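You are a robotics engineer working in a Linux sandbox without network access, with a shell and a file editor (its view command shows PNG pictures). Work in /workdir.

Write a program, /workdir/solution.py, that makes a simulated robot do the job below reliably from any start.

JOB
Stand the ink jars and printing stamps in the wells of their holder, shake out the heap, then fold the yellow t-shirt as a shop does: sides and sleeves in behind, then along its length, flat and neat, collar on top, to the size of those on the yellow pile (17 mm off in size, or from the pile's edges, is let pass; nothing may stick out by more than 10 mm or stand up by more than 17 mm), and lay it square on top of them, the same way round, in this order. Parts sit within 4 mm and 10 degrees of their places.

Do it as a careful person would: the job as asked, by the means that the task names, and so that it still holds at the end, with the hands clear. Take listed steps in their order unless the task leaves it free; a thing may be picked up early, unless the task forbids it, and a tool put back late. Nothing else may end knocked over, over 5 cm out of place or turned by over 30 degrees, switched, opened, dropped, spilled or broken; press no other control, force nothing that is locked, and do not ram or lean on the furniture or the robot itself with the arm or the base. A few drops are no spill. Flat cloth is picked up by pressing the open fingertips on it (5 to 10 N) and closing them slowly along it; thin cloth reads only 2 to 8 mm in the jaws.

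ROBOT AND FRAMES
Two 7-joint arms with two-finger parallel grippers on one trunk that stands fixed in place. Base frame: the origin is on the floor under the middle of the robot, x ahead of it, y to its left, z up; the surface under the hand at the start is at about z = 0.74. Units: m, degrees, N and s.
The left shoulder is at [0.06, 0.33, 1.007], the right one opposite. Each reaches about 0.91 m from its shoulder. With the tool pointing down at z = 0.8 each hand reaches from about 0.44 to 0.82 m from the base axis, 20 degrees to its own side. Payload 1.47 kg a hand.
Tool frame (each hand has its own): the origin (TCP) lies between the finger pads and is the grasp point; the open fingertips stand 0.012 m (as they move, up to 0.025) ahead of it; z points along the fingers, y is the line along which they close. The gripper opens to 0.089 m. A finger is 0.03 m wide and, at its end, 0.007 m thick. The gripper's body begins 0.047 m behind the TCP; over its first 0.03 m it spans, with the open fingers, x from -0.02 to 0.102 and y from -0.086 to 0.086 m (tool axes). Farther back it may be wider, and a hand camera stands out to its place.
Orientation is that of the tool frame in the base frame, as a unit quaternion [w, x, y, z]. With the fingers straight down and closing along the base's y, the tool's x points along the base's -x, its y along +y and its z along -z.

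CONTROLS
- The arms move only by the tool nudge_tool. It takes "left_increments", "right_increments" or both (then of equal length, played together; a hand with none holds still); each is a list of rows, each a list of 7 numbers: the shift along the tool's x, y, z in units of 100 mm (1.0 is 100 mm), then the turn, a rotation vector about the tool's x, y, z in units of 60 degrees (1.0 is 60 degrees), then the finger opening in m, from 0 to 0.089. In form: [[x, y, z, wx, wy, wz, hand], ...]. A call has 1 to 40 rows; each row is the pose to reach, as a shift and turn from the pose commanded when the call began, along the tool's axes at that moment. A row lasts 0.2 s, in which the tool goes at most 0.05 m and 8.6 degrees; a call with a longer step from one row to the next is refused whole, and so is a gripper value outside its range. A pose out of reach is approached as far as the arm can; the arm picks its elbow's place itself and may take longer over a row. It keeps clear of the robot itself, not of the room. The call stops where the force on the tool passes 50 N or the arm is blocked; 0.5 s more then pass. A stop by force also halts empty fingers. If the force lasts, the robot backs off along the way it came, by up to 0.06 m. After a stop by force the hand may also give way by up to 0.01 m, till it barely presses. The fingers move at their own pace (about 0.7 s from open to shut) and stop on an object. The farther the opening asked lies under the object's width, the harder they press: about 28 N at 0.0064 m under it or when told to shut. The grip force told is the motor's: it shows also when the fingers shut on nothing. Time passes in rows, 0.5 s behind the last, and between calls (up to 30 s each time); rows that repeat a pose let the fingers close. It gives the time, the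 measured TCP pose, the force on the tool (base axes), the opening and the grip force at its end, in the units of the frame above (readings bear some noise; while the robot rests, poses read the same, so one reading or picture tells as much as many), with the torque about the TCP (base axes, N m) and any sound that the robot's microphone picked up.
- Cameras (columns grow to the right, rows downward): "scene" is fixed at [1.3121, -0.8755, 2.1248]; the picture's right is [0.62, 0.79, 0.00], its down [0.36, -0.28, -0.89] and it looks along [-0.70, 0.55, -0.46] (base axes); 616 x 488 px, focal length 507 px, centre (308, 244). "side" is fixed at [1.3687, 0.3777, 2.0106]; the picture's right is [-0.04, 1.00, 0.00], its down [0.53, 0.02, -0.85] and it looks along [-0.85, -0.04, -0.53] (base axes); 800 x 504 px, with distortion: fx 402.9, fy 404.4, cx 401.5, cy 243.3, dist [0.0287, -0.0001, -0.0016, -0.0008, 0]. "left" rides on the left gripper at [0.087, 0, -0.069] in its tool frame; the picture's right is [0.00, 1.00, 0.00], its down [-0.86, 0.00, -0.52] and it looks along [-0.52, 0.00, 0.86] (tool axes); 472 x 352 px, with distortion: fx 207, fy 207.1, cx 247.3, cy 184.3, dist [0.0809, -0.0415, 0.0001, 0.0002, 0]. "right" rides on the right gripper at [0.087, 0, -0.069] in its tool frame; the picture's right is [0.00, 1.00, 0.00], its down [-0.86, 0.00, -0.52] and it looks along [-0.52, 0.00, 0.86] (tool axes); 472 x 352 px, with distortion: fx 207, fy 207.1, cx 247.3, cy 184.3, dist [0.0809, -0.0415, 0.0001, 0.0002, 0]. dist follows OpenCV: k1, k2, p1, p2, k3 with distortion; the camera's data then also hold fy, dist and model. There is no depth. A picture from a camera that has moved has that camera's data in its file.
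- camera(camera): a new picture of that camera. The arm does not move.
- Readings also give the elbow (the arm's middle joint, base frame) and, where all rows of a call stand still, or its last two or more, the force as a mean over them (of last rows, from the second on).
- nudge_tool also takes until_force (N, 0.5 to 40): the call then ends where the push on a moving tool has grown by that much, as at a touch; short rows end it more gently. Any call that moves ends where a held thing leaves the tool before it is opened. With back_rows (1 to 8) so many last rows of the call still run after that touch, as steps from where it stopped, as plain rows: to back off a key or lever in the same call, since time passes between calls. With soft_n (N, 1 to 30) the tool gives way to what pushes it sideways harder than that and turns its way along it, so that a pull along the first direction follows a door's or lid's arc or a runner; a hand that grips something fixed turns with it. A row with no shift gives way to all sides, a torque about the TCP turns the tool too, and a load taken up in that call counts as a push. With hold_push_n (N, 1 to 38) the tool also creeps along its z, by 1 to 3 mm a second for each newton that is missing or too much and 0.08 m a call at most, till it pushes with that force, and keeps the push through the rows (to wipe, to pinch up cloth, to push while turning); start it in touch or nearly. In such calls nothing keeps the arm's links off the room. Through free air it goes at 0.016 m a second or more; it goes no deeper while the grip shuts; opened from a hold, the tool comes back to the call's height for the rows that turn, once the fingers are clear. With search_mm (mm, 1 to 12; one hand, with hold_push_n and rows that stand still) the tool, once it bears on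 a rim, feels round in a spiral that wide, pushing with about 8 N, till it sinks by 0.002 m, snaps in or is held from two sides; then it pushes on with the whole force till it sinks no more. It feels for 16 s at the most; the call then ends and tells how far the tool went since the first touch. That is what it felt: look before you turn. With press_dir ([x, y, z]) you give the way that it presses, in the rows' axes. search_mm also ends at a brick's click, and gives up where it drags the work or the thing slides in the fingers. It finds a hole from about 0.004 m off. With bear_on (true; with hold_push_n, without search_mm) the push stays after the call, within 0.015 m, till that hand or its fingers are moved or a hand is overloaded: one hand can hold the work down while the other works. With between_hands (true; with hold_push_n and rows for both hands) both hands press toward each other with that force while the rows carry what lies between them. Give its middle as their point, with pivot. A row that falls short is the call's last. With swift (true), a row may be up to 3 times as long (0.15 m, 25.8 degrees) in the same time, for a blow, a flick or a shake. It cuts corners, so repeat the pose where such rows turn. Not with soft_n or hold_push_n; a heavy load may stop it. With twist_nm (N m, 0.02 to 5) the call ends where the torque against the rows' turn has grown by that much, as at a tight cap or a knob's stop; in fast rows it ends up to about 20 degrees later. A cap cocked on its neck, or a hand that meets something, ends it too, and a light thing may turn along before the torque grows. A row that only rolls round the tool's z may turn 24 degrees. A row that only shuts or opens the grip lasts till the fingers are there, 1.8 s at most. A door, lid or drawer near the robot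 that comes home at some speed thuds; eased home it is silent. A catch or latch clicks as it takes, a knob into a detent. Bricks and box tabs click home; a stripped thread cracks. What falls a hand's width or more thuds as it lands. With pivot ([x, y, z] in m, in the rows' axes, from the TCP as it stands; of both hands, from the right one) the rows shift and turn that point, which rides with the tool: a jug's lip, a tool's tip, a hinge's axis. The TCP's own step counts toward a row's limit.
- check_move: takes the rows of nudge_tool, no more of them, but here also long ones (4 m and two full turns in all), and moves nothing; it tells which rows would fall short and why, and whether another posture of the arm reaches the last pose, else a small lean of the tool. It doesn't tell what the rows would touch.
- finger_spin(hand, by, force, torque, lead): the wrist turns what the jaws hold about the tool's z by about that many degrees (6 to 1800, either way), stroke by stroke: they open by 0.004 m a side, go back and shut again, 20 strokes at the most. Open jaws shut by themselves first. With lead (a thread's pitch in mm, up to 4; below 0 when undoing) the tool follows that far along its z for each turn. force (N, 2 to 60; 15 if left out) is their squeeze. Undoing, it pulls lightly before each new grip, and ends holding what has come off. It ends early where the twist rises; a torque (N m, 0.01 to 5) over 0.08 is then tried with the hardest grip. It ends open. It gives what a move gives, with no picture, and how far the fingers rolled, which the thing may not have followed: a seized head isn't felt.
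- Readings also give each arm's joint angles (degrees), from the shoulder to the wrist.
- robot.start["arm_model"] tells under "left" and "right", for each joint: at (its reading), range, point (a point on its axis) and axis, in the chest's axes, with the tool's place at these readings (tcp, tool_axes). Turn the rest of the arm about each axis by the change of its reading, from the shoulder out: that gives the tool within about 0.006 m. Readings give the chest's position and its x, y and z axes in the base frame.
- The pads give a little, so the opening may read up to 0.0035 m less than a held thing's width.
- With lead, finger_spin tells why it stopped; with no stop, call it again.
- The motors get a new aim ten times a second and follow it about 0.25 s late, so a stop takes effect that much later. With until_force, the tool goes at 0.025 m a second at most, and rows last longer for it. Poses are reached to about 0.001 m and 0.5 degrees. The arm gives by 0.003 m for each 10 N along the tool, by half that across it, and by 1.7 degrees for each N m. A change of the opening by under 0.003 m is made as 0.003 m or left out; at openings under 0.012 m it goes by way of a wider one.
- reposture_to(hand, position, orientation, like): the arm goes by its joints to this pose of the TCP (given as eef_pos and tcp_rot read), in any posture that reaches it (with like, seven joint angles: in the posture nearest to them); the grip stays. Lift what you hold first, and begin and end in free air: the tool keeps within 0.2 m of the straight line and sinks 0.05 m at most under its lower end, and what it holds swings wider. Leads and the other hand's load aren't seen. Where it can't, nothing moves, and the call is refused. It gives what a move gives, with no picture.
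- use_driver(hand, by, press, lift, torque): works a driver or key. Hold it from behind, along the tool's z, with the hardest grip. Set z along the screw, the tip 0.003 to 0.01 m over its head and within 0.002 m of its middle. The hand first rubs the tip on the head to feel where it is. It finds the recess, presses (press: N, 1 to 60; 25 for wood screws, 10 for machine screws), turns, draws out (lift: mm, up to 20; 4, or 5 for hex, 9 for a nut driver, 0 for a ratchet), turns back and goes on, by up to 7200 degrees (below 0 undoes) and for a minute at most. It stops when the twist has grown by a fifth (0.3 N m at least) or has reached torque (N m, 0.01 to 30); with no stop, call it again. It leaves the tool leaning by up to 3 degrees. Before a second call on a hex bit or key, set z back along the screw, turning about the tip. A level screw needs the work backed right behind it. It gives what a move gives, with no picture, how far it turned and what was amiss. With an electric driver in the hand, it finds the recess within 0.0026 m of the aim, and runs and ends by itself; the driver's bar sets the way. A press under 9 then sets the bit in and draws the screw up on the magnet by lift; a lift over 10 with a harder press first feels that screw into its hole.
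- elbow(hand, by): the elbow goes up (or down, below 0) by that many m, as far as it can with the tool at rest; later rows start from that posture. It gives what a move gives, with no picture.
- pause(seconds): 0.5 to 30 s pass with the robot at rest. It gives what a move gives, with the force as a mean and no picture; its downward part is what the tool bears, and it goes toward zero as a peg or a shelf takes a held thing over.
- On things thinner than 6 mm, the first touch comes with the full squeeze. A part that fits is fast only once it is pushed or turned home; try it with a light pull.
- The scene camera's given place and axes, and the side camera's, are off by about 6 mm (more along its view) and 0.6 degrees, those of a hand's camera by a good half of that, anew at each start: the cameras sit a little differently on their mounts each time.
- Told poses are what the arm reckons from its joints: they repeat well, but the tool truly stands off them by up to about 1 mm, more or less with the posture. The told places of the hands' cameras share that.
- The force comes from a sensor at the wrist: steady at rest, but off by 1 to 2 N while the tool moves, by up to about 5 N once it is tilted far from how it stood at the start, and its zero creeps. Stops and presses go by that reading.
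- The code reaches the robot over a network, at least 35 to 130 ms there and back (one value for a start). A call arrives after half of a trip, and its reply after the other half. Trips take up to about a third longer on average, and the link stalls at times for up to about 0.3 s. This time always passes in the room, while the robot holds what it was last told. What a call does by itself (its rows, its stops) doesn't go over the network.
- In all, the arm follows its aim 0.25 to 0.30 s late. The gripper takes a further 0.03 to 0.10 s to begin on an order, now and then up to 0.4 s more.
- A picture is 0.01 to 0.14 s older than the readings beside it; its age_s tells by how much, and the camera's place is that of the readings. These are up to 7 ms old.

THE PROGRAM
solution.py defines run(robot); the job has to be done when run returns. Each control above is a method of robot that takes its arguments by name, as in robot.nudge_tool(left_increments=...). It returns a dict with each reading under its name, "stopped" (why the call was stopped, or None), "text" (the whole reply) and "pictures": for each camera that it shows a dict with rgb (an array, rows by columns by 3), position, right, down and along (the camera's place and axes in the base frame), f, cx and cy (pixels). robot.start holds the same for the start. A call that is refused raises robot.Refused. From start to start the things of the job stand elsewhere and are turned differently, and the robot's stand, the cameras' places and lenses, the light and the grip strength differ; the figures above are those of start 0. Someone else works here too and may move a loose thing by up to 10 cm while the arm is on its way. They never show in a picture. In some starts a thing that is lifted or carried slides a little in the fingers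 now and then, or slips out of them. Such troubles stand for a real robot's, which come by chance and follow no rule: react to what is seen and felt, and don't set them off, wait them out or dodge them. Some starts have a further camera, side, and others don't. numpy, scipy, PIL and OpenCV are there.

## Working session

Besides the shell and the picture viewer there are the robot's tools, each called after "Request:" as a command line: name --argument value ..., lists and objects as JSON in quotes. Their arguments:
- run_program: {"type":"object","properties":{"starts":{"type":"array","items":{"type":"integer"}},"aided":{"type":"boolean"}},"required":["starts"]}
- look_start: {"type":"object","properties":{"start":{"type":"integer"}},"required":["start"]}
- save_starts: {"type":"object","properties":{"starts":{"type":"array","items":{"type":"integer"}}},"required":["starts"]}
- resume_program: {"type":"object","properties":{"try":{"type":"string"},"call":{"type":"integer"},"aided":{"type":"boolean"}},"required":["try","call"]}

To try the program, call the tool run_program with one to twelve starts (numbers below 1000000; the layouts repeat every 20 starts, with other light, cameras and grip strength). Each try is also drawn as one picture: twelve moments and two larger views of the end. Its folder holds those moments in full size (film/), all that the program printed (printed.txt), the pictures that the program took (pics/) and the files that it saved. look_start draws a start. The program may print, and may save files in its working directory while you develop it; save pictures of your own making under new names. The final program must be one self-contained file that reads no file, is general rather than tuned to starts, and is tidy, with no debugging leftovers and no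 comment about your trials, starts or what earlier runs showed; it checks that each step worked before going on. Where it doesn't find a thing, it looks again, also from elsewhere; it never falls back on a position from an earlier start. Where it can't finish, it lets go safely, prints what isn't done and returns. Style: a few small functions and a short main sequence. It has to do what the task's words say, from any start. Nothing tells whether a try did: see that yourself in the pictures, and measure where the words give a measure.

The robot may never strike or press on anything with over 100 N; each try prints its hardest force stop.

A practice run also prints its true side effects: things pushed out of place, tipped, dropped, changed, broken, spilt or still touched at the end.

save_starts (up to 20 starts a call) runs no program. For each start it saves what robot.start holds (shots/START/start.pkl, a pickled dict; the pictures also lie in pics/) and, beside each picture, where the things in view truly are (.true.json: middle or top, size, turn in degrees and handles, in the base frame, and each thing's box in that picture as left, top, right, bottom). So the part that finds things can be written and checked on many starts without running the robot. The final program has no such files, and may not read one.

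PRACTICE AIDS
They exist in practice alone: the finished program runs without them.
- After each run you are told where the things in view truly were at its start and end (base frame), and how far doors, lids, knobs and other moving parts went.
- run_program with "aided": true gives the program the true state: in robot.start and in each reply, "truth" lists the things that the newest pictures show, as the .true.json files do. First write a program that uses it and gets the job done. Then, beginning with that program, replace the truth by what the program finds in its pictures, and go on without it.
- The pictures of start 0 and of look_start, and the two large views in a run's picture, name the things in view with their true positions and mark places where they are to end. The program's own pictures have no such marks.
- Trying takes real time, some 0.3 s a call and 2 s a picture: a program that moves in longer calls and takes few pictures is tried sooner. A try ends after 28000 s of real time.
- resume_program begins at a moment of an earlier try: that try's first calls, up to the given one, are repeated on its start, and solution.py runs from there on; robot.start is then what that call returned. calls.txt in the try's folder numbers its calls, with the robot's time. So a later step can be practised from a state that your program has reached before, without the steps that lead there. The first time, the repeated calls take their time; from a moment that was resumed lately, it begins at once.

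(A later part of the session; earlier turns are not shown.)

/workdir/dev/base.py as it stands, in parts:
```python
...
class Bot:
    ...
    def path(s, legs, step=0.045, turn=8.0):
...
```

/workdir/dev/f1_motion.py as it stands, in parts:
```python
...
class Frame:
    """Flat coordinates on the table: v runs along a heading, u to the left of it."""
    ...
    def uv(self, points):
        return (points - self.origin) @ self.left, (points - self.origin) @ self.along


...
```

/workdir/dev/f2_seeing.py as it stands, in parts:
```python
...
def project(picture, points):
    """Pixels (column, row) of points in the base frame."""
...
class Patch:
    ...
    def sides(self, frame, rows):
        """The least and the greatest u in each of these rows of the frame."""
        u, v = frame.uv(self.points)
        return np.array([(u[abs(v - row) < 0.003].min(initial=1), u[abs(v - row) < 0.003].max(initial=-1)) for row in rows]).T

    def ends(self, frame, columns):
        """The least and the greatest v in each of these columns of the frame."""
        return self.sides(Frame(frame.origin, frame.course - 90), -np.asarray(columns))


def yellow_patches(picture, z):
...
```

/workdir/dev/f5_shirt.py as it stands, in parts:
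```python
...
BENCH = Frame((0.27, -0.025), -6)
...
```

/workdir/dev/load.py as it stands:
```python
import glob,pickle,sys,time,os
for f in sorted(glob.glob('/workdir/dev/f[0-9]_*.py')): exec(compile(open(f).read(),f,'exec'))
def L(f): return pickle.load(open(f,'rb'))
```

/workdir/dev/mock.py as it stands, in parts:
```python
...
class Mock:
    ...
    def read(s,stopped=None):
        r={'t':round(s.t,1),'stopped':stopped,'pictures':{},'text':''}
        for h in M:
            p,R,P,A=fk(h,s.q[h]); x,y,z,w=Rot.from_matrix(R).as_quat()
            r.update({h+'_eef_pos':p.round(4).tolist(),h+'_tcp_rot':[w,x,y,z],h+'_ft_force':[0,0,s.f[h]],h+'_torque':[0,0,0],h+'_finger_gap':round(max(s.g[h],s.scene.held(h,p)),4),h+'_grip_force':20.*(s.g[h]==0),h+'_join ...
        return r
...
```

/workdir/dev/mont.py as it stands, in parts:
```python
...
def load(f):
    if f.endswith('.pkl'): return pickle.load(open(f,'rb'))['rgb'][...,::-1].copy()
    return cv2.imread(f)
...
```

Request:
run_program --starts '[2,4,7,8,9,10,0,1,3,5,16,17]' --aided true

```text
start 2: the program ran to its end; ended at 388 s after 206 calls; force stops 0; side effects: none; picture: runs/017_start2/film.png
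truly, at the start (base frame, m): fabric ink jar middle [0.315, 0.128, 0.775], turned -90.0 degrees; fabric ink jar middle [0.383, 0.14, 0.775], turned -90.0 degrees; fabric ink jar middle [0.451, 0.128, 0.775], turned -90.0 degrees; printing stamp middle [0.516, 0.133, 0.767], turned -90.0 degrees; printing stamp middle [0.572, 0.133, 0.767], turned -90.0 degrees; yellow t-shirt middle [0.317, -0.151, 0.772], its own corners (two of the hem, then the upper outer ends) [[0.396, -0.147, 0.741], [0.324, -0.156, 0.741], [0.268, -0.053, 0.741], [0.372, -0.228, 0.741]], the middle of its top edge [0.233, -0.129, 0.745], 21% lying open; ink holder middle [0.44, 0.246, 0.757], turned -90.0 degrees; ink board middle [0.44, 0.188, 0.748], turned -90.0 degrees
truly, at the end (base frame, m): fabric ink jar middle [0.324, 0.246, 0.781], turned -83.0 degrees; fabric ink jar middle [0.386, 0.246, 0.781], turned -90.0 degrees; fabric ink jar middle [0.449, 0.245, 0.781], turned -91.0 degrees; printing stamp middle [0.508, 0.245, 0.773], turned -90.0 degrees; printing stamp middle [0.56, 0.245, 0.773], turned -90.0 degrees; yellow t-shirt middle [0.575, -0.689, 0.788], its own corners (two of the hem, then the upper outer ends) [[0.669, -0.629, 0.78], [0.632, -0.822, 0.773], [0.631, -0.783, 0.787], [0.675, -0.651, 0.783]], the middle of its top edge [0.686, -0.664, 0.783], 33% lying open; folded yellow t-shirt middle [0.587, -0.718, 0.771], turned -96.0 degrees; folded yellow t-shirt middle [0.584, -0.718, 0.75], turned -98.0 degrees; ink holder middle [0.44, 0.246, 0.757], turned -90.0 degrees; ink board middle [0.44, 0.188, 0.748], turned -90.0 degrees

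start 4: the program ran to its end; ended at 244 s after 138 calls; force stops 0; side effects: printed tee is still touched; picture: runs/017_start4/film.png
truly, at the start (base frame, m): fabric ink jar middle [0.315, 0.128, 0.775], turned -90.0 degrees; fabric ink jar middle [0.383, 0.14, 0.775], turned -90.0 degrees; fabric ink jar middle [0.451, 0.128, 0.775], turned -90.0 degrees; printing stamp middle [0.516, 0.133, 0.767], turned -90.0 degrees; printing stamp middle [0.572, 0.133, 0.767], turned -90.0 degrees; yellow t-shirt middle [0.317, -0.151, 0.772], its own corners (two of the hem, then the upper outer ends) [[0.396, -0.147, 0.741], [0.324, -0.156, 0.741], [0.268, -0.053, 0.741], [0.372, -0.228, 0.741]], the middle of its top edge [0.233, -0.129, 0.745], 21% lying open; ink holder middle [0.44, 0.246, 0.757], turned -90.0 degrees; ink board middle [0.44, 0.188, 0.748], turned -90.0 degrees
truly, at the end (base frame, m): fabric ink jar middle [0.322, 0.246, 0.781], turned -90.0 degrees; fabric ink jar middle [0.385, 0.245, 0.781], turned -90.0 degrees; fabric ink jar middle [0.448, 0.245, 0.781], turned -90.0 degrees; printing stamp middle [0.507, 0.246, 0.773], turned -90.0 degrees; printing stamp middle [0.56, 0.245, 0.773], turned -90.0 degrees; yellow t-shirt middle [0.471, -0.131, 0.987], its own corners (two of the hem, then the upper outer ends) [[0.246, -0.107, 0.862], [0.251, -0.122, 1.065], [0.589, -0.169, 0.975], [0.572, -0.119, 0.778]], the middle of its top edge [0.661, -0.161, 1.021], 15% lying open
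EXC Trouble('an arm fell short of its goal')

start 7: the program ran to its end; ended at 251 s after 135 calls; force stops 0; side effects: printed tee is still touched; picture: runs/017_start7/film.png
truly, at the start (base frame, m): fabric ink jar middle [0.315, 0.128, 0.775], turned -90.0 degrees; fabric ink jar middle [0.383, 0.14, 0.775], turned -90.0 degrees; fabric ink jar middle [0.451, 0.128, 0.775], turned -90.0 degrees; printing stamp middle [0.516, 0.133, 0.767], turned -90.0 degrees; printing stamp middle [0.572, 0.133, 0.767], turned -90.0 degrees; yellow t-shirt middle [0.317, -0.151, 0.772], its own corners (two of the hem, then the upper outer ends) [[0.396, -0.147, 0.741], [0.324, -0.156, 0.741], [0.268, -0.053, 0.741], [0.372, -0.228, 0.741]], the middle of its top edge [0.233, -0.129, 0.745], 21% lying open; ink holder middle [0.44, 0.246, 0.757], turned -90.0 degrees; ink board middle [0.44, 0.188, 0.748], turned -90.0 degrees
truly, at the end (base frame, m): fabric ink jar middle [0.324, 0.245, 0.781], turned -90.0 degrees; fabric ink jar middle [0.385, 0.245, 0.781], turned -91.0 degrees; fabric ink jar middle [0.447, 0.244, 0.781], turned -90.0 degrees; printing stamp middle [0.508, 0.245, 0.773], turned -90.0 degrees; printing stamp middle [0.561, 0.245, 0.773], turned -90.0 degrees; yellow t-shirt middle [0.471, -0.127, 0.986], its own corners (two of the hem, then the upper outer ends) [[0.254, -0.075, 0.861], [0.258, -0.114, 1.073], [0.586, -0.17, 0.978], [0.576, -0.117, 0.778]], the middle of its top edge [0.657, -0.161, 1.022], 18% lying open
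EXC Trouble('an arm fell short of its goal')

start 8: the program ran to its end; ended at 247 s after 137 calls; force stops 0; side effects: printed tee is still touched; picture: runs/017_start8/film.png
truly, at the start (base frame, m): fabric ink jar middle [0.315, 0.128, 0.775], turned -90.0 degrees; fabric ink jar middle [0.383, 0.14, 0.775], turned -90.0 degrees; fabric ink jar middle [0.451, 0.128, 0.775], turned -90.0 degrees; printing stamp middle [0.516, 0.133, 0.767], turned -90.0 degrees; printing stamp middle [0.572, 0.133, 0.767], turned -90.0 degrees; yellow t-shirt middle [0.317, -0.151, 0.772], its own corners (two of the hem, then the upper outer ends) [[0.396, -0.147, 0.741], [0.324, -0.156, 0.741], [0.268, -0.053, 0.741], [0.372, -0.228, 0.741]], the middle of its top edge [0.233, -0.129, 0.745], 21% lying open; ink holder middle [0.44, 0.246, 0.757], turned -90.0 degrees; ink board middle [0.44, 0.188, 0.748], turned -90.0 degrees
truly, at the end (base frame, m): fabric ink jar middle [0.322, 0.247, 0.781], turned -90.0 degrees; fabric ink jar middle [0.385, 0.246, 0.781], turned -90.0 degrees; fabric ink jar middle [0.448, 0.246, 0.781], turned -90.0 degrees; printing stamp middle [0.507, 0.246, 0.773], turned -92.0 degrees; printing stamp middle [0.561, 0.246, 0.773], turned -91.0 degrees; yellow t-shirt middle [0.473, -0.132, 0.987], its own corners (two of the hem, then the upper outer ends) [[0.249, -0.089, 0.87], [0.265, -0.119, 1.075], [0.593, -0.182, 0.985], [0.577, -0.135, 0.773]], the middle of its top edge [0.655, -0.17, 1.02], 15% lying open
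EXC Trouble('an arm fell short of its goal')

start 9: the program ran to its end; ended at 455 s after 239 calls; force stops 0; side effects: none; picture: runs/017_start9/film.png
truly, at the start (base frame, m): fabric ink jar middle [0.315, 0.128, 0.775], turned -90.0 degrees; fabric ink jar middle [0.383, 0.14, 0.775], turned -90.0 degrees; fabric ink jar middle [0.451, 0.128, 0.775], turned -90.0 degrees; printing stamp middle [0.516, 0.133, 0.767], turned -90.0 degrees; printing stamp middle [0.572, 0.133, 0.767], turned -90.0 degrees; yellow t-shirt middle [0.317, -0.151, 0.772], its own corners (two of the hem, then the upper outer ends) [[0.396, -0.147, 0.741], [0.324, -0.156, 0.741], [0.268, -0.053, 0.741], [0.372, -0.228, 0.741]], the middle of its top edge [0.233, -0.129, 0.745], 21% lying open; ink holder middle [0.44, 0.246, 0.757], turned -90.0 degrees; ink board middle [0.44, 0.188, 0.748], turned -90.0 degrees
truly, at the end (base frame, m): fabric ink jar middle [0.324, 0.245, 0.781], turned -90.0 degrees; fabric ink jar middle [0.385, 0.245, 0.781], turned -90.0 degrees; fabric ink jar middle [0.449, 0.245, 0.781], turned -91.0 degrees; printing stamp middle [0.507, 0.245, 0.773], turned -88.0 degrees; printing stamp middle [0.562, 0.246, 0.773], turned -90.0 degrees; yellow t-shirt middle [0.622, -0.663, 0.792], its own corners (two of the hem, then the upper outer ends) [[0.709, -0.663, 0.789], [0.664, -0.728, 0.789], [0.693, -0.702, 0.785], [0.675, -0.69, 0.788]], the middle of its top edge [0.739, -0.698, 0.781], 32% lying open; folded yellow t-shirt middle [0.628, -0.657, 0.771], turned -111.0 degrees; folded yellow t-shirt middle [0.631, -0.658, 0.75], turned -112.0 degrees; ink holder middle [0.44, 0.246, 0.757], turned -90.0 degrees;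 ink board middle [0.44, 0.188, 0.748], turned -90.0 degrees

start 10: the program ran to its end; ended at 267 s after 153 calls; force stops 0; side effects: printed tee is still touched; picture: runs/017_start10/film.png
truly, at the start (base frame, m): fabric ink jar middle [0.315, 0.128, 0.775], turned -90.0 degrees; fabric ink jar middle [0.383, 0.14, 0.775], turned -90.0 degrees; fabric ink jar middle [0.451, 0.128, 0.775], turned -90.0 degrees; printing stamp middle [0.516, 0.133, 0.767], turned -90.0 degrees; printing stamp middle [0.572, 0.133, 0.767], turned -90.0 degrees; yellow t-shirt middle [0.317, -0.151, 0.772], its own corners (two of the hem, then the upper outer ends) [[0.396, -0.147, 0.741], [0.324, -0.156, 0.741], [0.268, -0.053, 0.741], [0.372, -0.228, 0.741]], the middle of its top edge [0.233, -0.129, 0.745], 21% lying open; ink holder middle [0.44, 0.246, 0.757], turned -90.0 degrees; ink board middle [0.44, 0.188, 0.748], turned -90.0 degrees
truly, at the end (base frame, m): fabric ink jar middle [0.324, 0.245, 0.781], turned -90.0 degrees; fabric ink jar middle [0.385, 0.245, 0.781], turned -113.0 degrees; fabric ink jar middle [0.449, 0.246, 0.781], turned -90.0 degrees; printing stamp middle [0.507, 0.247, 0.773], turned -91.0 degrees; printing stamp middle [0.562, 0.246, 0.773], turned -90.0 degrees; yellow t-shirt middle [0.482, -0.13, 0.985], its own corners (two of the hem, then the upper outer ends) [[0.276, -0.093, 0.864], [0.27, -0.114, 1.066], [0.583, -0.186, 0.978], [0.585, -0.118, 0.776]], the middle of its top edge [0.672, -0.161, 1.021], 15% lying open
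EXC Trouble('an arm fell short of its goal')

start 0: the program ran to its end; ended at 442 s after 244 calls; force stops 0; side effects: none; picture: runs/017_start0/film.png
truly, at the start (base frame, m): fabric ink jar middle [0.315, 0.128, 0.775], turned -90.0 degrees; fabric ink jar middle [0.383, 0.14, 0.775], turned -90.0 degrees; fabric ink jar middle [0.451, 0.128, 0.775], turned -90.0 degrees; printing stamp middle [0.516, 0.133, 0.767], turned -90.0 degrees; printing stamp middle [0.572, 0.133, 0.767], turned -90.0 degrees; yellow t-shirt middle [0.323, -0.133, 0.772], its own corners (two of the hem, then the upper outer ends) [[0.244, -0.138, 0.741], [0.316, -0.129, 0.741], [0.372, -0.231, 0.741], [0.268, -0.056, 0.741]], the middle of its top edge [0.407, -0.155, 0.745], 21% lying open; ink holder middle [0.44, 0.246, 0.757], turned -90.0 degrees; ink board middle [0.44, 0.188, 0.748], turned -90.0 degrees
truly, at the end (base frame, m): fabric ink jar middle [0.323, 0.246, 0.781], turned -90.0 degrees; fabric ink jar middle [0.385, 0.245, 0.781], turned -90.0 degrees; fabric ink jar middle [0.449, 0.246, 0.781], turned -90.0 degrees; printing stamp middle [0.508, 0.246, 0.773], turned -91.0 degrees; printing stamp middle [0.562, 0.247, 0.773], turned -90.0 degrees; yellow t-shirt middle [0.52, -0.674, 0.784], its own corners (two of the hem, then the upper outer ends) [[0.554, -0.553, 0.742], [0.634, -0.76, 0.749], [0.606, -0.723, 0.787], [0.549, -0.574, 0.781]], the middle of its top edge [0.622, -0.603, 0.783], 38% lying open; folded yellow t-shirt middle [0.542, -0.684, 0.771], turned -69.0 degrees; folded yellow t-shirt middle [0.53, -0.678, 0.75], turned -75.0 degrees; ink holder middle [0.441, 0.246, 0.757], turned -90.0 degrees; ink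 board middle [0.44, 0.188, 0.748], turned -90.0 degrees

start 1: the program ran to its end; ended at 410 s after 208 calls; force stops 0; side effects: none; picture: runs/017_start1/film.png
truly, at the start (base frame, m): fabric ink jar middle [0.315, 0.128, 0.775], turned -90.0 degrees; fabric ink jar middle [0.383, 0.14, 0.775], turned -90.0 degrees; fabric ink jar middle [0.451, 0.128, 0.775], turned -90.0 degrees; printing stamp middle [0.516, 0.133, 0.767], turned -90.0 degrees; printing stamp middle [0.572, 0.133, 0.767], turned -90.0 degrees; yellow t-shirt middle [0.323, -0.133, 0.772], its own corners (two of the hem, then the upper outer ends) [[0.244, -0.138, 0.741], [0.316, -0.129, 0.741], [0.372, -0.231, 0.741], [0.268, -0.056, 0.741]], the middle of its top edge [0.407, -0.155, 0.745], 21% lying open; ink holder middle [0.44, 0.246, 0.757], turned -90.0 degrees; ink board middle [0.44, 0.188, 0.748], turned -90.0 degrees
truly, at the end (base frame, m): fabric ink jar middle [0.323, 0.247, 0.781], turned -90.0 degrees; fabric ink jar middle [0.385, 0.247, 0.781], turned -90.0 degrees; fabric ink jar middle [0.448, 0.246, 0.781], turned -91.0 degrees; printing stamp middle [0.507, 0.245, 0.773], turned -89.0 degrees; printing stamp middle [0.562, 0.245, 0.773], turned -89.0 degrees; yellow t-shirt middle [0.592, -0.642, 0.788], its own corners (two of the hem, then the upper outer ends) [[0.635, -0.532, 0.78], [0.701, -0.738, 0.76], [0.671, -0.632, 0.792], [0.644, -0.626, 0.787]], the middle of its top edge [0.687, -0.558, 0.777], 35% lying open; folded yellow t-shirt middle [0.603, -0.657, 0.771], turned -66.0 degrees; ink holder middle [0.44, 0.246, 0.757], turned -90.0 degrees; ink board middle [0.44, 0.188, 0.748], turned -90.0 degrees

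start 3: the program ran to its end; ended at 447 s after 241 calls; force stops 0; side effects: none; picture: runs/017_start3/film.png
truly, at the start (base frame, m): fabric ink jar middle [0.315, 0.128, 0.775], turned -90.0 degrees; fabric ink jar middle [0.383, 0.14, 0.775], turned -90.0 degrees; fabric ink jar middle [0.451, 0.128, 0.775], turned -90.0 degrees; printing stamp middle [0.516, 0.133, 0.767], turned -90.0 degrees; printing stamp middle [0.572, 0.133, 0.767], turned -90.0 degrees; yellow t-shirt middle [0.323, -0.133, 0.772], its own corners (two of the hem, then the upper outer ends) [[0.244, -0.138, 0.741], [0.316, -0.129, 0.741], [0.372, -0.231, 0.741], [0.268, -0.056, 0.741]], the middle of its top edge [0.407, -0.155, 0.745], 21% lying open; ink board middle [0.44, 0.188, 0.748], turned -90.0 degrees; ink holder middle [0.44, 0.246, 0.757], turned -90.0 degrees
truly, at the end (base frame, m): fabric ink jar middle [0.325, 0.246, 0.781], turned -90.0 degrees; fabric ink jar middle [0.387, 0.245, 0.781], turned -79.0 degrees; fabric ink jar middle [0.448, 0.246, 0.781], turned -100.0 degrees; printing stamp middle [0.509, 0.246, 0.773], turned -89.0 degrees; printing stamp middle [0.561, 0.246, 0.773], turned -90.0 degrees; yellow t-shirt middle [0.584, -0.718, 0.792], its own corners (two of the hem, then the upper outer ends) [[0.699, -0.664, 0.788], [0.631, -0.803, 0.783], [0.629, -0.811, 0.794], [0.662, -0.67, 0.791]], the middle of its top edge [0.681, -0.701, 0.792], 32% lying open; folded yellow t-shirt middle [0.58, -0.728, 0.771], turned -95.0 degrees; folded yellow t-shirt middle [0.58, -0.724, 0.75], turned -97.0 degrees; ink holder middle [0.441, 0.246, 0.757], turned -90.0 degrees; ink board middle [0.44, 0.188, 0.748], turned -90.0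 degrees

start 5: the program ran to its end; ended at 456 s after 234 calls; force stops 0; side effects: none; picture: runs/017_start5/film.png
truly, at the start (base frame, m): fabric ink jar middle [0.315, 0.128, 0.775], turned -90.0 degrees; fabric ink jar middle [0.383, 0.14, 0.775], turned -90.0 degrees; fabric ink jar middle [0.451, 0.128, 0.775], turned -90.0 degrees; printing stamp middle [0.516, 0.133, 0.767], turned -90.0 degrees; printing stamp middle [0.572, 0.133, 0.767], turned -90.0 degrees; yellow t-shirt middle [0.323, -0.133, 0.772], its own corners (two of the hem, then the upper outer ends) [[0.244, -0.138, 0.741], [0.316, -0.129, 0.741], [0.372, -0.231, 0.741], [0.268, -0.056, 0.741]], the middle of its top edge [0.407, -0.155, 0.745], 21% lying open; ink holder middle [0.44, 0.246, 0.757], turned -90.0 degrees; ink board middle [0.44, 0.188, 0.748], turned -90.0 degrees
truly, at the end (base frame, m): fabric ink jar middle [0.325, 0.246, 0.781], turned -90.0 degrees; fabric ink jar middle [0.386, 0.245, 0.781], turned -90.0 degrees; fabric ink jar middle [0.448, 0.246, 0.781], turned -90.0 degrees; printing stamp middle [0.508, 0.246, 0.773], turned -89.0 degrees; printing stamp middle [0.561, 0.246, 0.773], turned -91.0 degrees; yellow t-shirt middle [0.532, -0.71, 0.781], its own corners (two of the hem, then the upper outer ends) [[0.598, -0.591, 0.742], [0.563, -0.824, 0.742], [0.532, -0.763, 0.786], [0.549, -0.667, 0.786]], the middle of its top edge [0.666, -0.728, 0.783], 39% lying open; folded yellow t-shirt middle [0.575, -0.729, 0.771], turned -99.0 degrees; folded yellow t-shirt middle [0.571, -0.73, 0.75], turned -102.0 degrees; ink holder middle [0.441, 0.246, 0.757], turned -90.0 degrees; ink board middle [0.44, 0.188, 0.748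], turned -90.0 degrees

start 16: the program ran to its end; ended at 399 s after 215 calls; force stops 0; side effects: tee pile was pushed out of place; printed tee is still touched; picture: runs/017_start16/film.png
truly, at the start (base frame, m): fabric ink jar middle [0.315, 0.128, 0.775], turned -90.0 degrees; fabric ink jar middle [0.383, 0.14, 0.775], turned -90.0 degrees; fabric ink jar middle [0.451, 0.128, 0.775], turned -90.0 degrees; printing stamp middle [0.516, 0.133, 0.767], turned -90.0 degrees; printing stamp middle [0.572, 0.133, 0.767], turned -90.0 degrees; yellow t-shirt middle [0.323, -0.133, 0.772], its own corners (two of the hem, then the upper outer ends) [[0.244, -0.138, 0.741], [0.316, -0.129, 0.741], [0.372, -0.231, 0.741], [0.268, -0.056, 0.741]], the middle of its top edge [0.407, -0.155, 0.745], 21% lying open; ink holder middle [0.44, 0.246, 0.757], turned -90.0 degrees; ink board middle [0.44, 0.188, 0.748], turned -90.0 degrees
truly, at the end (base frame, m): fabric ink jar middle [0.325, 0.247, 0.781], turned -90.0 degrees; fabric ink jar middle [0.386, 0.246, 0.781], turned -99.0 degrees; fabric ink jar middle [0.449, 0.246, 0.781], turned -90.0 degrees; printing stamp middle [0.507, 0.246, 0.773], turned -90.0 degrees; printing stamp middle [0.562, 0.245, 0.773], turned -91.0 degrees; yellow t-shirt middle [0.721, -0.411, 0.875], its own corners (two of the hem, then the upper outer ends) [[0.655, -0.387, 0.784], [0.809, -0.467, 0.789], [0.75, -0.438, 0.806], [0.727, -0.436, 0.827]], the middle of its top edge [0.696, -0.389, 0.764], 12% lying open; folded yellow t-shirt middle [0.682, -0.509, 0.771], turned -110.0 degrees; folded yellow t-shirt middle [0.694, -0.505, 0.75], turned -120.0 degrees
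EXC Trouble('an arm fell short of its goal')

start 17: the program ran to its end; ended at 407 s after 211 calls; force stops 0; side effects: none; picture: runs/017_start17/film.png
truly, at the start (base frame, m): fabric ink jar middle [0.315, 0.128, 0.775], turned -90.0 degrees; fabric ink jar middle [0.383, 0.14, 0.775], turned -90.0 degrees; fabric ink jar middle [0.451, 0.128, 0.775], turned -90.0 degrees; printing stamp middle [0.516, 0.133, 0.767], turned -90.0 degrees; printing stamp middle [0.572, 0.133, 0.767], turned -90.0 degrees; yellow t-shirt middle [0.323, -0.133, 0.772], its own corners (two of the hem, then the upper outer ends) [[0.244, -0.137, 0.741], [0.316, -0.128, 0.741], [0.372, -0.231, 0.741], [0.268, -0.056, 0.741]], the middle of its top edge [0.407, -0.155, 0.745], 21% lying open; ink holder middle [0.44, 0.246, 0.757], turned -90.0 degrees; ink board middle [0.44, 0.188, 0.748], turned -90.0 degrees
truly, at the end (base frame, m): fabric ink jar middle [0.322, 0.246, 0.781], turned -90.0 degrees; fabric ink jar middle [0.384, 0.246, 0.781], turned -90.0 degrees; fabric ink jar middle [0.447, 0.246, 0.781], turned -90.0 degrees; printing stamp middle [0.507, 0.246, 0.773], turned -90.0 degrees; printing stamp middle [0.562, 0.247, 0.773], turned -89.0 degrees; yellow t-shirt middle [0.477, -0.654, 0.787], its own corners (two of the hem, then the upper outer ends) [[0.484, -0.537, 0.742], [0.574, -0.674, 0.79], [0.543, -0.746, 0.789], [0.444, -0.659, 0.789]], the middle of its top edge [0.595, -0.594, 0.783], 34% lying open; folded yellow t-shirt middle [0.531, -0.642, 0.771], turned -62.0 degrees; folded yellow t-shirt middle [0.526, -0.649, 0.75], turned -64.0 degrees; ink holder middle [0.44, 0.246, 0.757], turned -90.0 degrees;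 ink board middle [0.44, 0.188, 0.748], turned -90.0 degrees
```

```bash
cd /workdir; ls -d runs/017_* | wc -l; for s in 4 7 2 9; do grep -B1 -A1 "^draw_taut 0.3\|^  TEXT" runs/017_start$s/log.txt | grep "^  \[" | tail -2 | sed -E 's/ T\[[^]]*\]//g' | cut -c1-200; done; python3 - <<'E'
import re
s=open('/workdir/runs/017_start7/calls.txt').read().splitlines()[-3:]; print(s)
E
H=0.24 python3 dev/sheet.py v/a.png 255 1530 $(for s in 2 9 0 1 3 5 16 17; do ls runs/017_start$s/shot_*_S2.pkl; done) ; H=0.19 python3 dev/sheet.py v/b.png 255 1530 $(for s in 2 0 3 9 1 16 5 17; do ls runs/017_start$s/shot_*_P1.pkl; done)
```

```text
12
  [138 47s t=243.6 ] L[0.2874,-0.1066,1.1322] g0.0042 F[0.1,-0.4,-0.7] q[46,4,18,85,-2,91,55] R[0.6251,-0.156,1.1336] g0.0046 F[0.1,-0.8,-0.8] q[35,31,-33,50,16,100,-154]
  [135 53s t=250.9 ] L[0.2904,-0.1023,1.1315] g0.0039 F[0.4,-0.2,-0.5] q[46,4,17,85,-1,92,52] R[0.6265,-0.1567,1.1331] g0.0039 F[-0.1,0.1,-0.2] q[36,32,-36,50,19,101,-154]
  [147 8s t=267.2 ] L[0.278,-0.1202,1.1354] g0.0032 F[0.0,0.3,-0.6] q[48,6,18,82,-2,92,61] R[0.6231,-0.1557,1.1355] g0.0049 F[-0.4,-0.2,-0.3] q[18,30,-2,48,1,101,-147]
  [148 59s t=274.5 ] L[0.2801,-0.1078,0.7787] g0.0035 F[-0.2,0.8,0.4] q[50,22,13,124,-8,35,65] R[0.6236,-0.1438,0.7789] g0.0049 F[-0.3,0.2,0.5] q[17,37,1,98,-1,45,-144]
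  [169 8s t=297.2 ] L[0.2879,-0.1129,1.1303] g0.0032 F[-0.2,0.0,-0.3] q[46,6,18,83,-2,91,56] R[0.6266,-0.1569,1.1338] g0.004 F[-0.2,-0.4,-0.6] q[31,32,-27,48,14,102,-152]
  [170 55s t=304.7 ] L[0.2877,-0.1086,0.7792] g0.0032 F[-0.5,0.3,-0.1] q[50,22,13,123,-9,35,61] R[0.6252,-0.1423,0.7786] g0.004 F[-0.1,-0.2,-0.2] q[35,39,-20,96,18,47,-156]
['133 243.1 s nudge_tool', '134 245.0 s nudge_tool', '135 250.9 s nudge_tool']ls: cannot access 'runs/017_start16/shot_*_P1.pkl': No such file or directory
```

View /workdir/v/a.png

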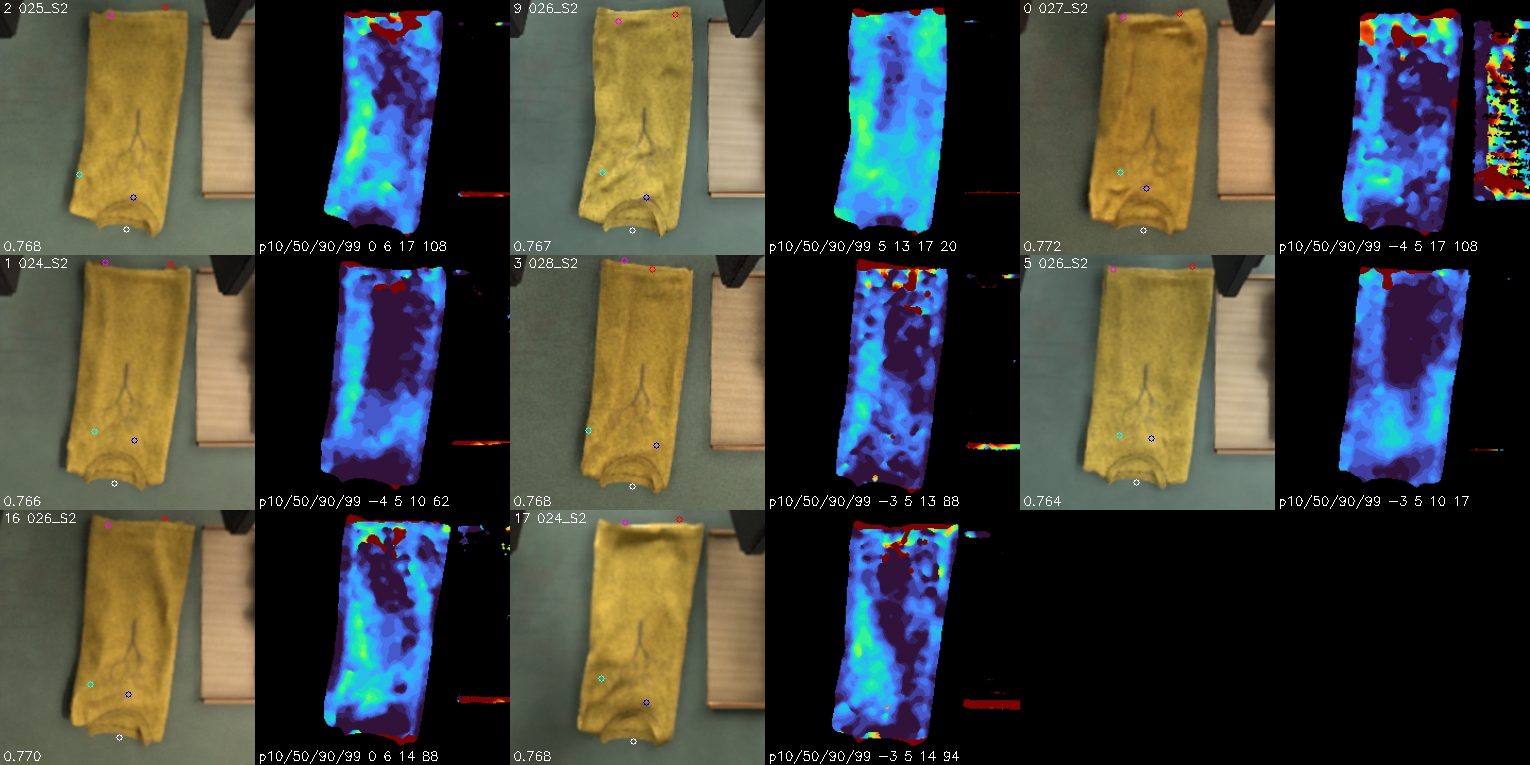

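View /workdir/v/b.png

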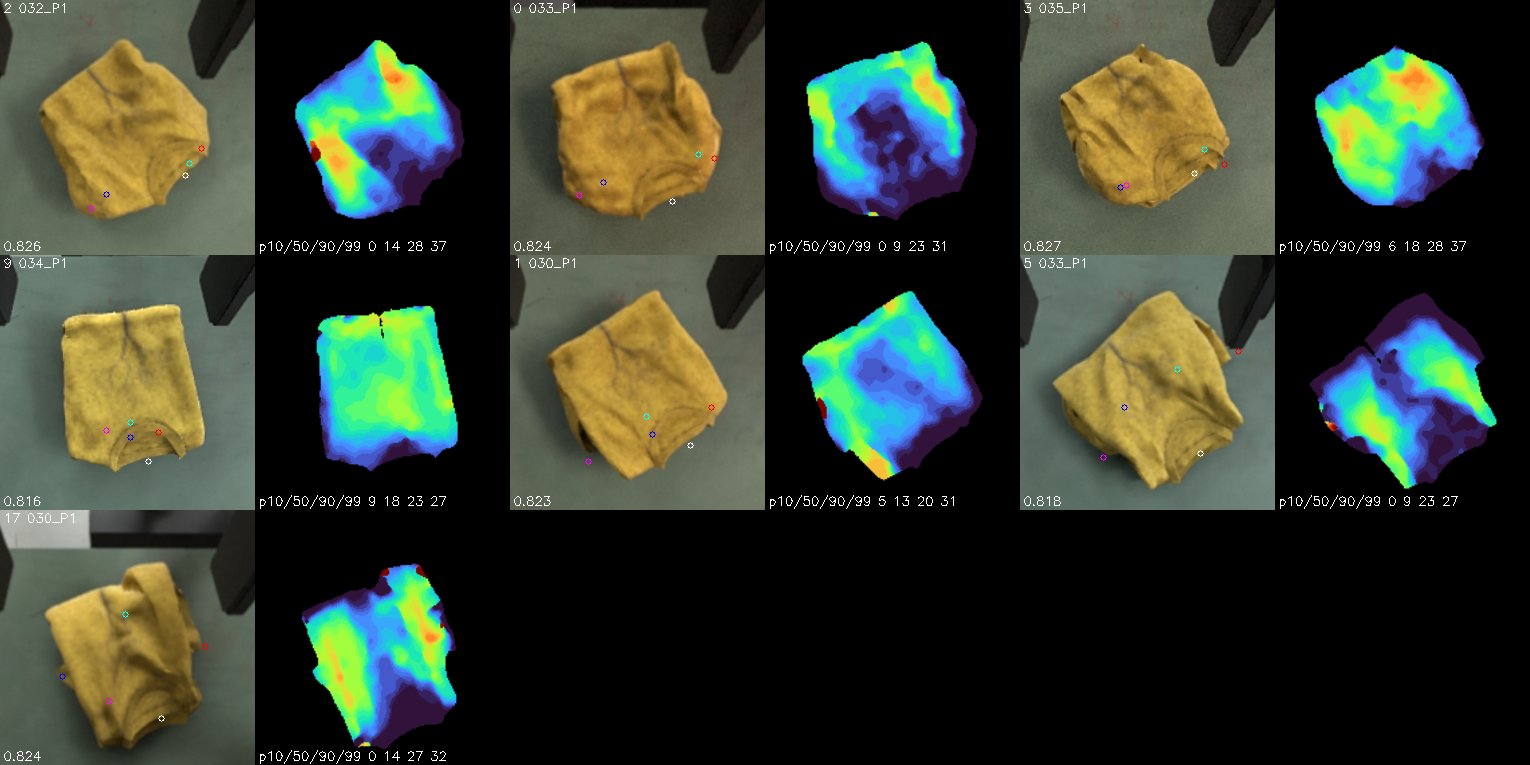

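```bash
cd /workdir; sed -n '/pile0/,$p' runs/017_start16/log.txt | sed -E 's/ T\[[^]]*\]//g' | cut -c1-150 | sed -n '5,22p'; for s in 9 1; do grep -B9 "rawhangleft" runs/017_start$s/log.txt | grep "^  \[" | tail -3 | sed -E 's/ T\[[^]]*\] q\[[^]]*\]//g' | cut -c1-150; done
cat > dev/meas.py <<'E'
exec(open('/workdir/dev/load.py').read())
def strip(f):
    p=L(f); t=p['truth']; patch=min(yellow_patches(p,.748),key=lambda q:np.linalg.norm(q.centre-t['centre'][:2])); fr=BENCH
    rows=np.array([.03,.1,.17,.22,.28,.33,.37]); s=patch.sides(fr,rows); nu,nv=fr.uv(np.array(t['neck'][:2])); e=patch.ends(fr,np.arange(-.07,.07,.005))
    print(f.split('/')[-2][9:],'R',(1000*s[0]).round().astype(int),'L',(1000*s[1]).round().astype(int),'W',(1000*(s[1]-s[0])).round().astype(int),'neck %d'%(1000*nu),'hem %d top %d'%(1000*np.median(e[0]),1000*e[1].max()),t['top_z'],'cuffs',[tuple(int(1000*x) for x in fr.uv(np.array(c[:2]))) for c in t['own_corners'][2:]])
def packet(f):
    p=L(f); t=p['truth']; sl=max([q for q in p['all'] if 'folded' in q['name']] or [None],key=lambda q:q['centre'][2] if q else 0)
    if sl is None:
        for g in sorted(glob.glob(os.path.dirname(f)+'/shot_*_push.pkl')):
            if g<f: sl=max([q for q in L(g)['all'] if 'folded' in q['name']],key=lambda q:q['centre'][2])
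    fr=Frame(sl['centre'][:2],sl['yaw']+90); patch=min(yellow_patches(p,.79),key=lambda q:np.linalg.norm(q.centre-t['centre'][:2]))
    s=patch.sides(fr,[-.09,-.04,.02,.075]); e=patch.ends(fr,[-.075,-.05,0,.05,.075]); u,v=fr.uv(patch.points); I=lambda a:(1000*np.array(a)).round().astype(int)
    print(f.split('/')[-2][9:],f[-6:-4],'box',I([u.min(),u.max(),v.min(),v.max()]),'R',I(s[0]),'L',I(s[1]),'fold',I(e[0]),'top',I(e[1]),t['top_z'],'hem',[tuple(I(fr.uv(np.array(c[:2]))).tolist()) for c in t['own_corners'][:2]],'cuff',[tuple(I(fr.uv(np.array(c[:2]))).tolist()) for c in t['own_corners'][2:]])
if __name__=='__main__':
    for f in sys.argv[1:]: (strip if '_S' in f[-8:] else packet)(f)
E
python3 dev/meas.py $(for s in 2 9 0 1 3 5 16 17; do ls runs/017_start$s/shot_*_S2.pkl; done) runs/017_start{9,1}/shot_*_P[12].pkl
python3 - <<'E'
exec(open('/workdir/dev/load.py').read())
for f in sorted(glob.glob('/workdir/runs/017_start[9125]/shot_*_S2.pkl'))+glob.glob('/workdir/runs/017_start[92]/shot_*_pile0.pkl')[:2]:
    p=L(f); t=p['truth'] if 'S2' in f else max([q for q in p['all'] if 'folded' in q['name']],key=lambda q:q['centre'][2]); z=.748 if 'S2' in f else .774
    pa=min(yellow_patches(p,z),key=lambda q:np.linalg.norm(q.centre-t['centre'][:2])); px=project(p,np.c_[pa.rim,np.full(len(pa.rim),z)])
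    print([k for k in t.items() if 'box' in k[0] or k[0]=='size'],px.min(0).round(1),px.max(0).round(1))
E
```

```text
see_pile F(0.6896,-0.7169,-15.8)
way_in (0.425,35,0.24)
  [189 3s t=339.9 ] R[0.6766,-0.8413,0.91] g0.0889 F[-0.2,-0.4,-0.5] q[-29,61,-18,44,0,52,71]
  [190 11s t=348.0 ] R[0.7432,-0.3969,0.7649] g0.0884 F[2.0,-6.0,10.3] q[-6,58,-1,62,5,60,62]
  [191 5s t=350.2 ] R[0.7422,-0.4093,0.8823] g0.0889 F[-0.1,-0.6,-0.7] q[-7,54,-1,50,4,78,62]
  [192 1s t=351.2 ] R[0.741,-0.4091,0.8942] g0.0889 F[-0.1,-0.5,-0.3] q[-7,52,-1,51,4,78,62]
  [193 2s t=353.2 ] R[0.6314,-0.2985,1.0555] g0.0889 F[-0.1,-0.1,-0.3] q[-6,0,10,112,-2,44,5]
SNAP 29 push call 194 0.77 t 353.2 real 1019
  [195 1s t=355.1 ] R[0.6317,-0.2989,1.0565] g0.0889 F[0.0,-0.3,-0.4] q[-6,0,10,111,-2,44,5]
  [196 1s t=356.4 ] R[0.7303,-0.2916,1.0565] g0.0889 F[-0.2,-0.7,-0.5] q[3,20,1,86,-2,50,5]
SNAP 30 push call 197 0.77 t 356.4 real 1023
see_pile F(0.7787,-0.3042,62.8)
  [198 2s t=358.5 ] R[0.8417,-0.175,0.9062] g0.0889 F[-0.1,0.3,-0.2] q[4,60,12,46,0,52,-55]
  [199 10s t=364.6 ] R[0.7271,-0.4044,0.7563] g0.0889 F[0.2,0.3,-0.1] q[-8,56,4,67,-7,58,-64]
  [200 2s t=366.8 ] R[0.7374,-0.3853,0.8919] g0.0889 F[0.1,-0.4,0.0] q[-5,51,4,54,-7,78,-64]
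  [201 2s t=368.6 ] R[0.7375,-0.3852,0.8943] g0.0889 F[-0.2,-0.3,-0.2] q[-5,51,4,53,-7,78,-64]
  [202 2s t=370.5 ] R[0.6238,-0.5185,1.0566] g0.0889 F[0.0,-0.3,-0.4] q[-18,5,-3,104,12,48,-28]
SNAP 31 push call 203 0.77 t 370.5 real 1042
  [204 6s t=368.5 ] L[0.4549,0.0403,0.7669] g0.0569 F[-2.0,0.1,5.8] R[0.4467,-0.1089,0.7664] g0.0562 F[-1.7,-1.2,5.9]
  [205 75s t=377.0 ] L[0.4559,0.0407,0.7703] g0.0065 F[-1.0,0.4,5.1] R[0.4477,-0.1086,0.7697] g0.0079 F[0.4,-0.1,5.0]
  [206 25s t=380.4 ] L[0.4546,0.0415,1.0468] g0.0065 F[-0.1,0.2,-1.0] R[0.4452,-0.1158,1.0468] g0.0079 F[-0.1,-0.1,-0.6]
  [179 6s t=339.4 ] L[0.4677,0.0496,0.7664] g0.0505 F[-0.3,-0.7,5.6] R[0.4458,-0.1256,0.7655] g0.0508 F[-0.7,-0.4,5.2]
  [180 86s t=347.7 ] L[0.4682,0.0491,0.7688] g0.0073 F[-0.4,-0.6,6.3] R[0.4449,-0.1255,0.7678] g0.0053 F[0.1,0.5,3.2]
  [181 30s t=351.8 ] L[0.4667,0.0497,1.0464] g0.0067 F[0.2,-0.3,-0.4] R[0.4457,-0.1265,1.0467] g0.0053 F[0.4,0.0,-0.5]
2 R [-95 -91 -88 -85 -90 -95 -99] L [91 92 87 87 85 84 82] W [186 183 175 171 175 179 181] neck 13 hem -14 top 407 0.768 cuffs [(20, 337), (-84, 305)]
9 R [-96 -89 -82 -74 -80 -85 -89] L [89 96 99 99 99 98 96] W [185 186 181 173 179 183 186] neck 16 hem -14 top 406 0.767 cuffs [(34, 337), (-52, 299)]
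0 R [-93 -95 -94 -93 -96 -97 -93] L [ 97  98 100  99  99 100  96] W [189 193 193 191 195 197 189] neck 14 hem -14 top 400 0.772 cuffs [(12, 316), (-39, 291)]
1 R [-95 -91 -90 -90 -90 -95 -95] L [105 106 105 101  99  96  94] W [199 197 195 191 189 191 189] neck 1 hem 0 top 413 0.766 cuffs [(31, 324), (-47, 315)]
3 R [-95 -93 -92 -91 -90 -93 -95] L [79 82 79 77 77 76 74] W [173 175 171 167 167 169 169] neck 4 hem -9 top 419 0.768 cuffs [(41, 328), (-88, 314)]
5 R [-95 -93 -94 -93 -94 -97 -97] L [111 110 105 102 101 102  98] W [205 203 199 195 195 199 195] neck 6 hem -7 top 401 0.764 cuffs [(26, 310), (-33, 310)]
16 R [-94 -93 -90 -89 -90 -95 -97] L [101  98  91  92  91  88  86] W [195 191 181 181 181 184 183] neck 1 hem -6 top 416 0.77 cuffs [(10, 324), (-62, 313)]
17 R [-99 -95 -92 -89 -93 -95 -97] L [103  96  91  92  89  88  86] W [201 191 183 181 182 183 183] neck 13 hem -6 top 411 0.768 cuffs [(30, 328), (-58, 292)]
9 P1 box [-106  102 -119  122] R [ -87  -92 -102 -106] L [ 94  96  99 102] fold [-116 -118 -113 -113 -112] top [106 116 111 112 111] 0.816 hem [(31, 76), (-45, 59)] cuff [(-10, 76), (-7, 55)]
9 P2 box [-106  101 -118  124] R [ -87  -92 -102 -105] L [ 92  97  99 100] fold [-115 -118 -113 -112 -108] top [106 118 113 112 111] 0.81 hem [(31, 77), (-46, 58)] cuff [(-12, 76), (-7, 56)]
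1 P1 box [-113  118 -119  122] R [ -95 -105  -98  -91] L [104 110 118 115] fold [-115 -115 -112 -117 -118] top [113 114 110 105 103] 0.823 hem [(84, 80), (-115, 57)] cuff [(-13, 70), (-8, 43)]
1 P2 box [-114  119 -121  121] R [ -95 -106  -98  -91] L [106 110 119 115] fold [-116 -116 -117 -119 -119] top [108 113 112 106 103] 0.814 hem [(85, 79), (-114, 58)] cuff [(-11, 72), (-8, 43)]
[] [177.8  45.2] [284.5 245.7]
[] [185.3  45.2] [285.7 244.1]
[] [178.7  53. ] [288.6 243.5]
[] [185.5  44.9] [282.4 245.6]
[('size', [0.189, 0.229, 0.021])] [183.3  53.3] [306.8 194.2]
[('size', [0.189, 0.229, 0.021])] [188.3  92.4] [308.7 226.1]
```

```bash
cd /workdir; ls runs/017_start{9,1}/shot_*hang*; python3 dev/sheet.py v/a.png 300 1530 runs/017_start{9,1}/shot_*hang{left,right}.pkl; H=0.17 python3 dev/sheet.py v/b.png 380 1530 runs/017_start{9,1}/shot_*_P2.pkl;  python3 -c "
import cv2,numpy as np
a,b=cv2.imread('v/a.png'),cv2.imread('v/b.png'); W=max(a.shape[1],b.shape[1])
cv2.imwrite('v/a.png',np.vstack([cv2.copyMakeBorder(x,0,0,0,W-x.shape[1],0) for x in (a[:300],b)]))"
```

```text
runs/017_start1/shot_027_rawhangside.pkl
runs/017_start1/shot_028_rawhangleft.pkl
runs/017_start1/shot_029_rawhangright.pkl
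runs/017_start9/shot_031_rawhangside.pkl
runs/017_start9/shot_032_rawhangleft.pkl
runs/017_start9/shot_033_rawhangright.pkl
```

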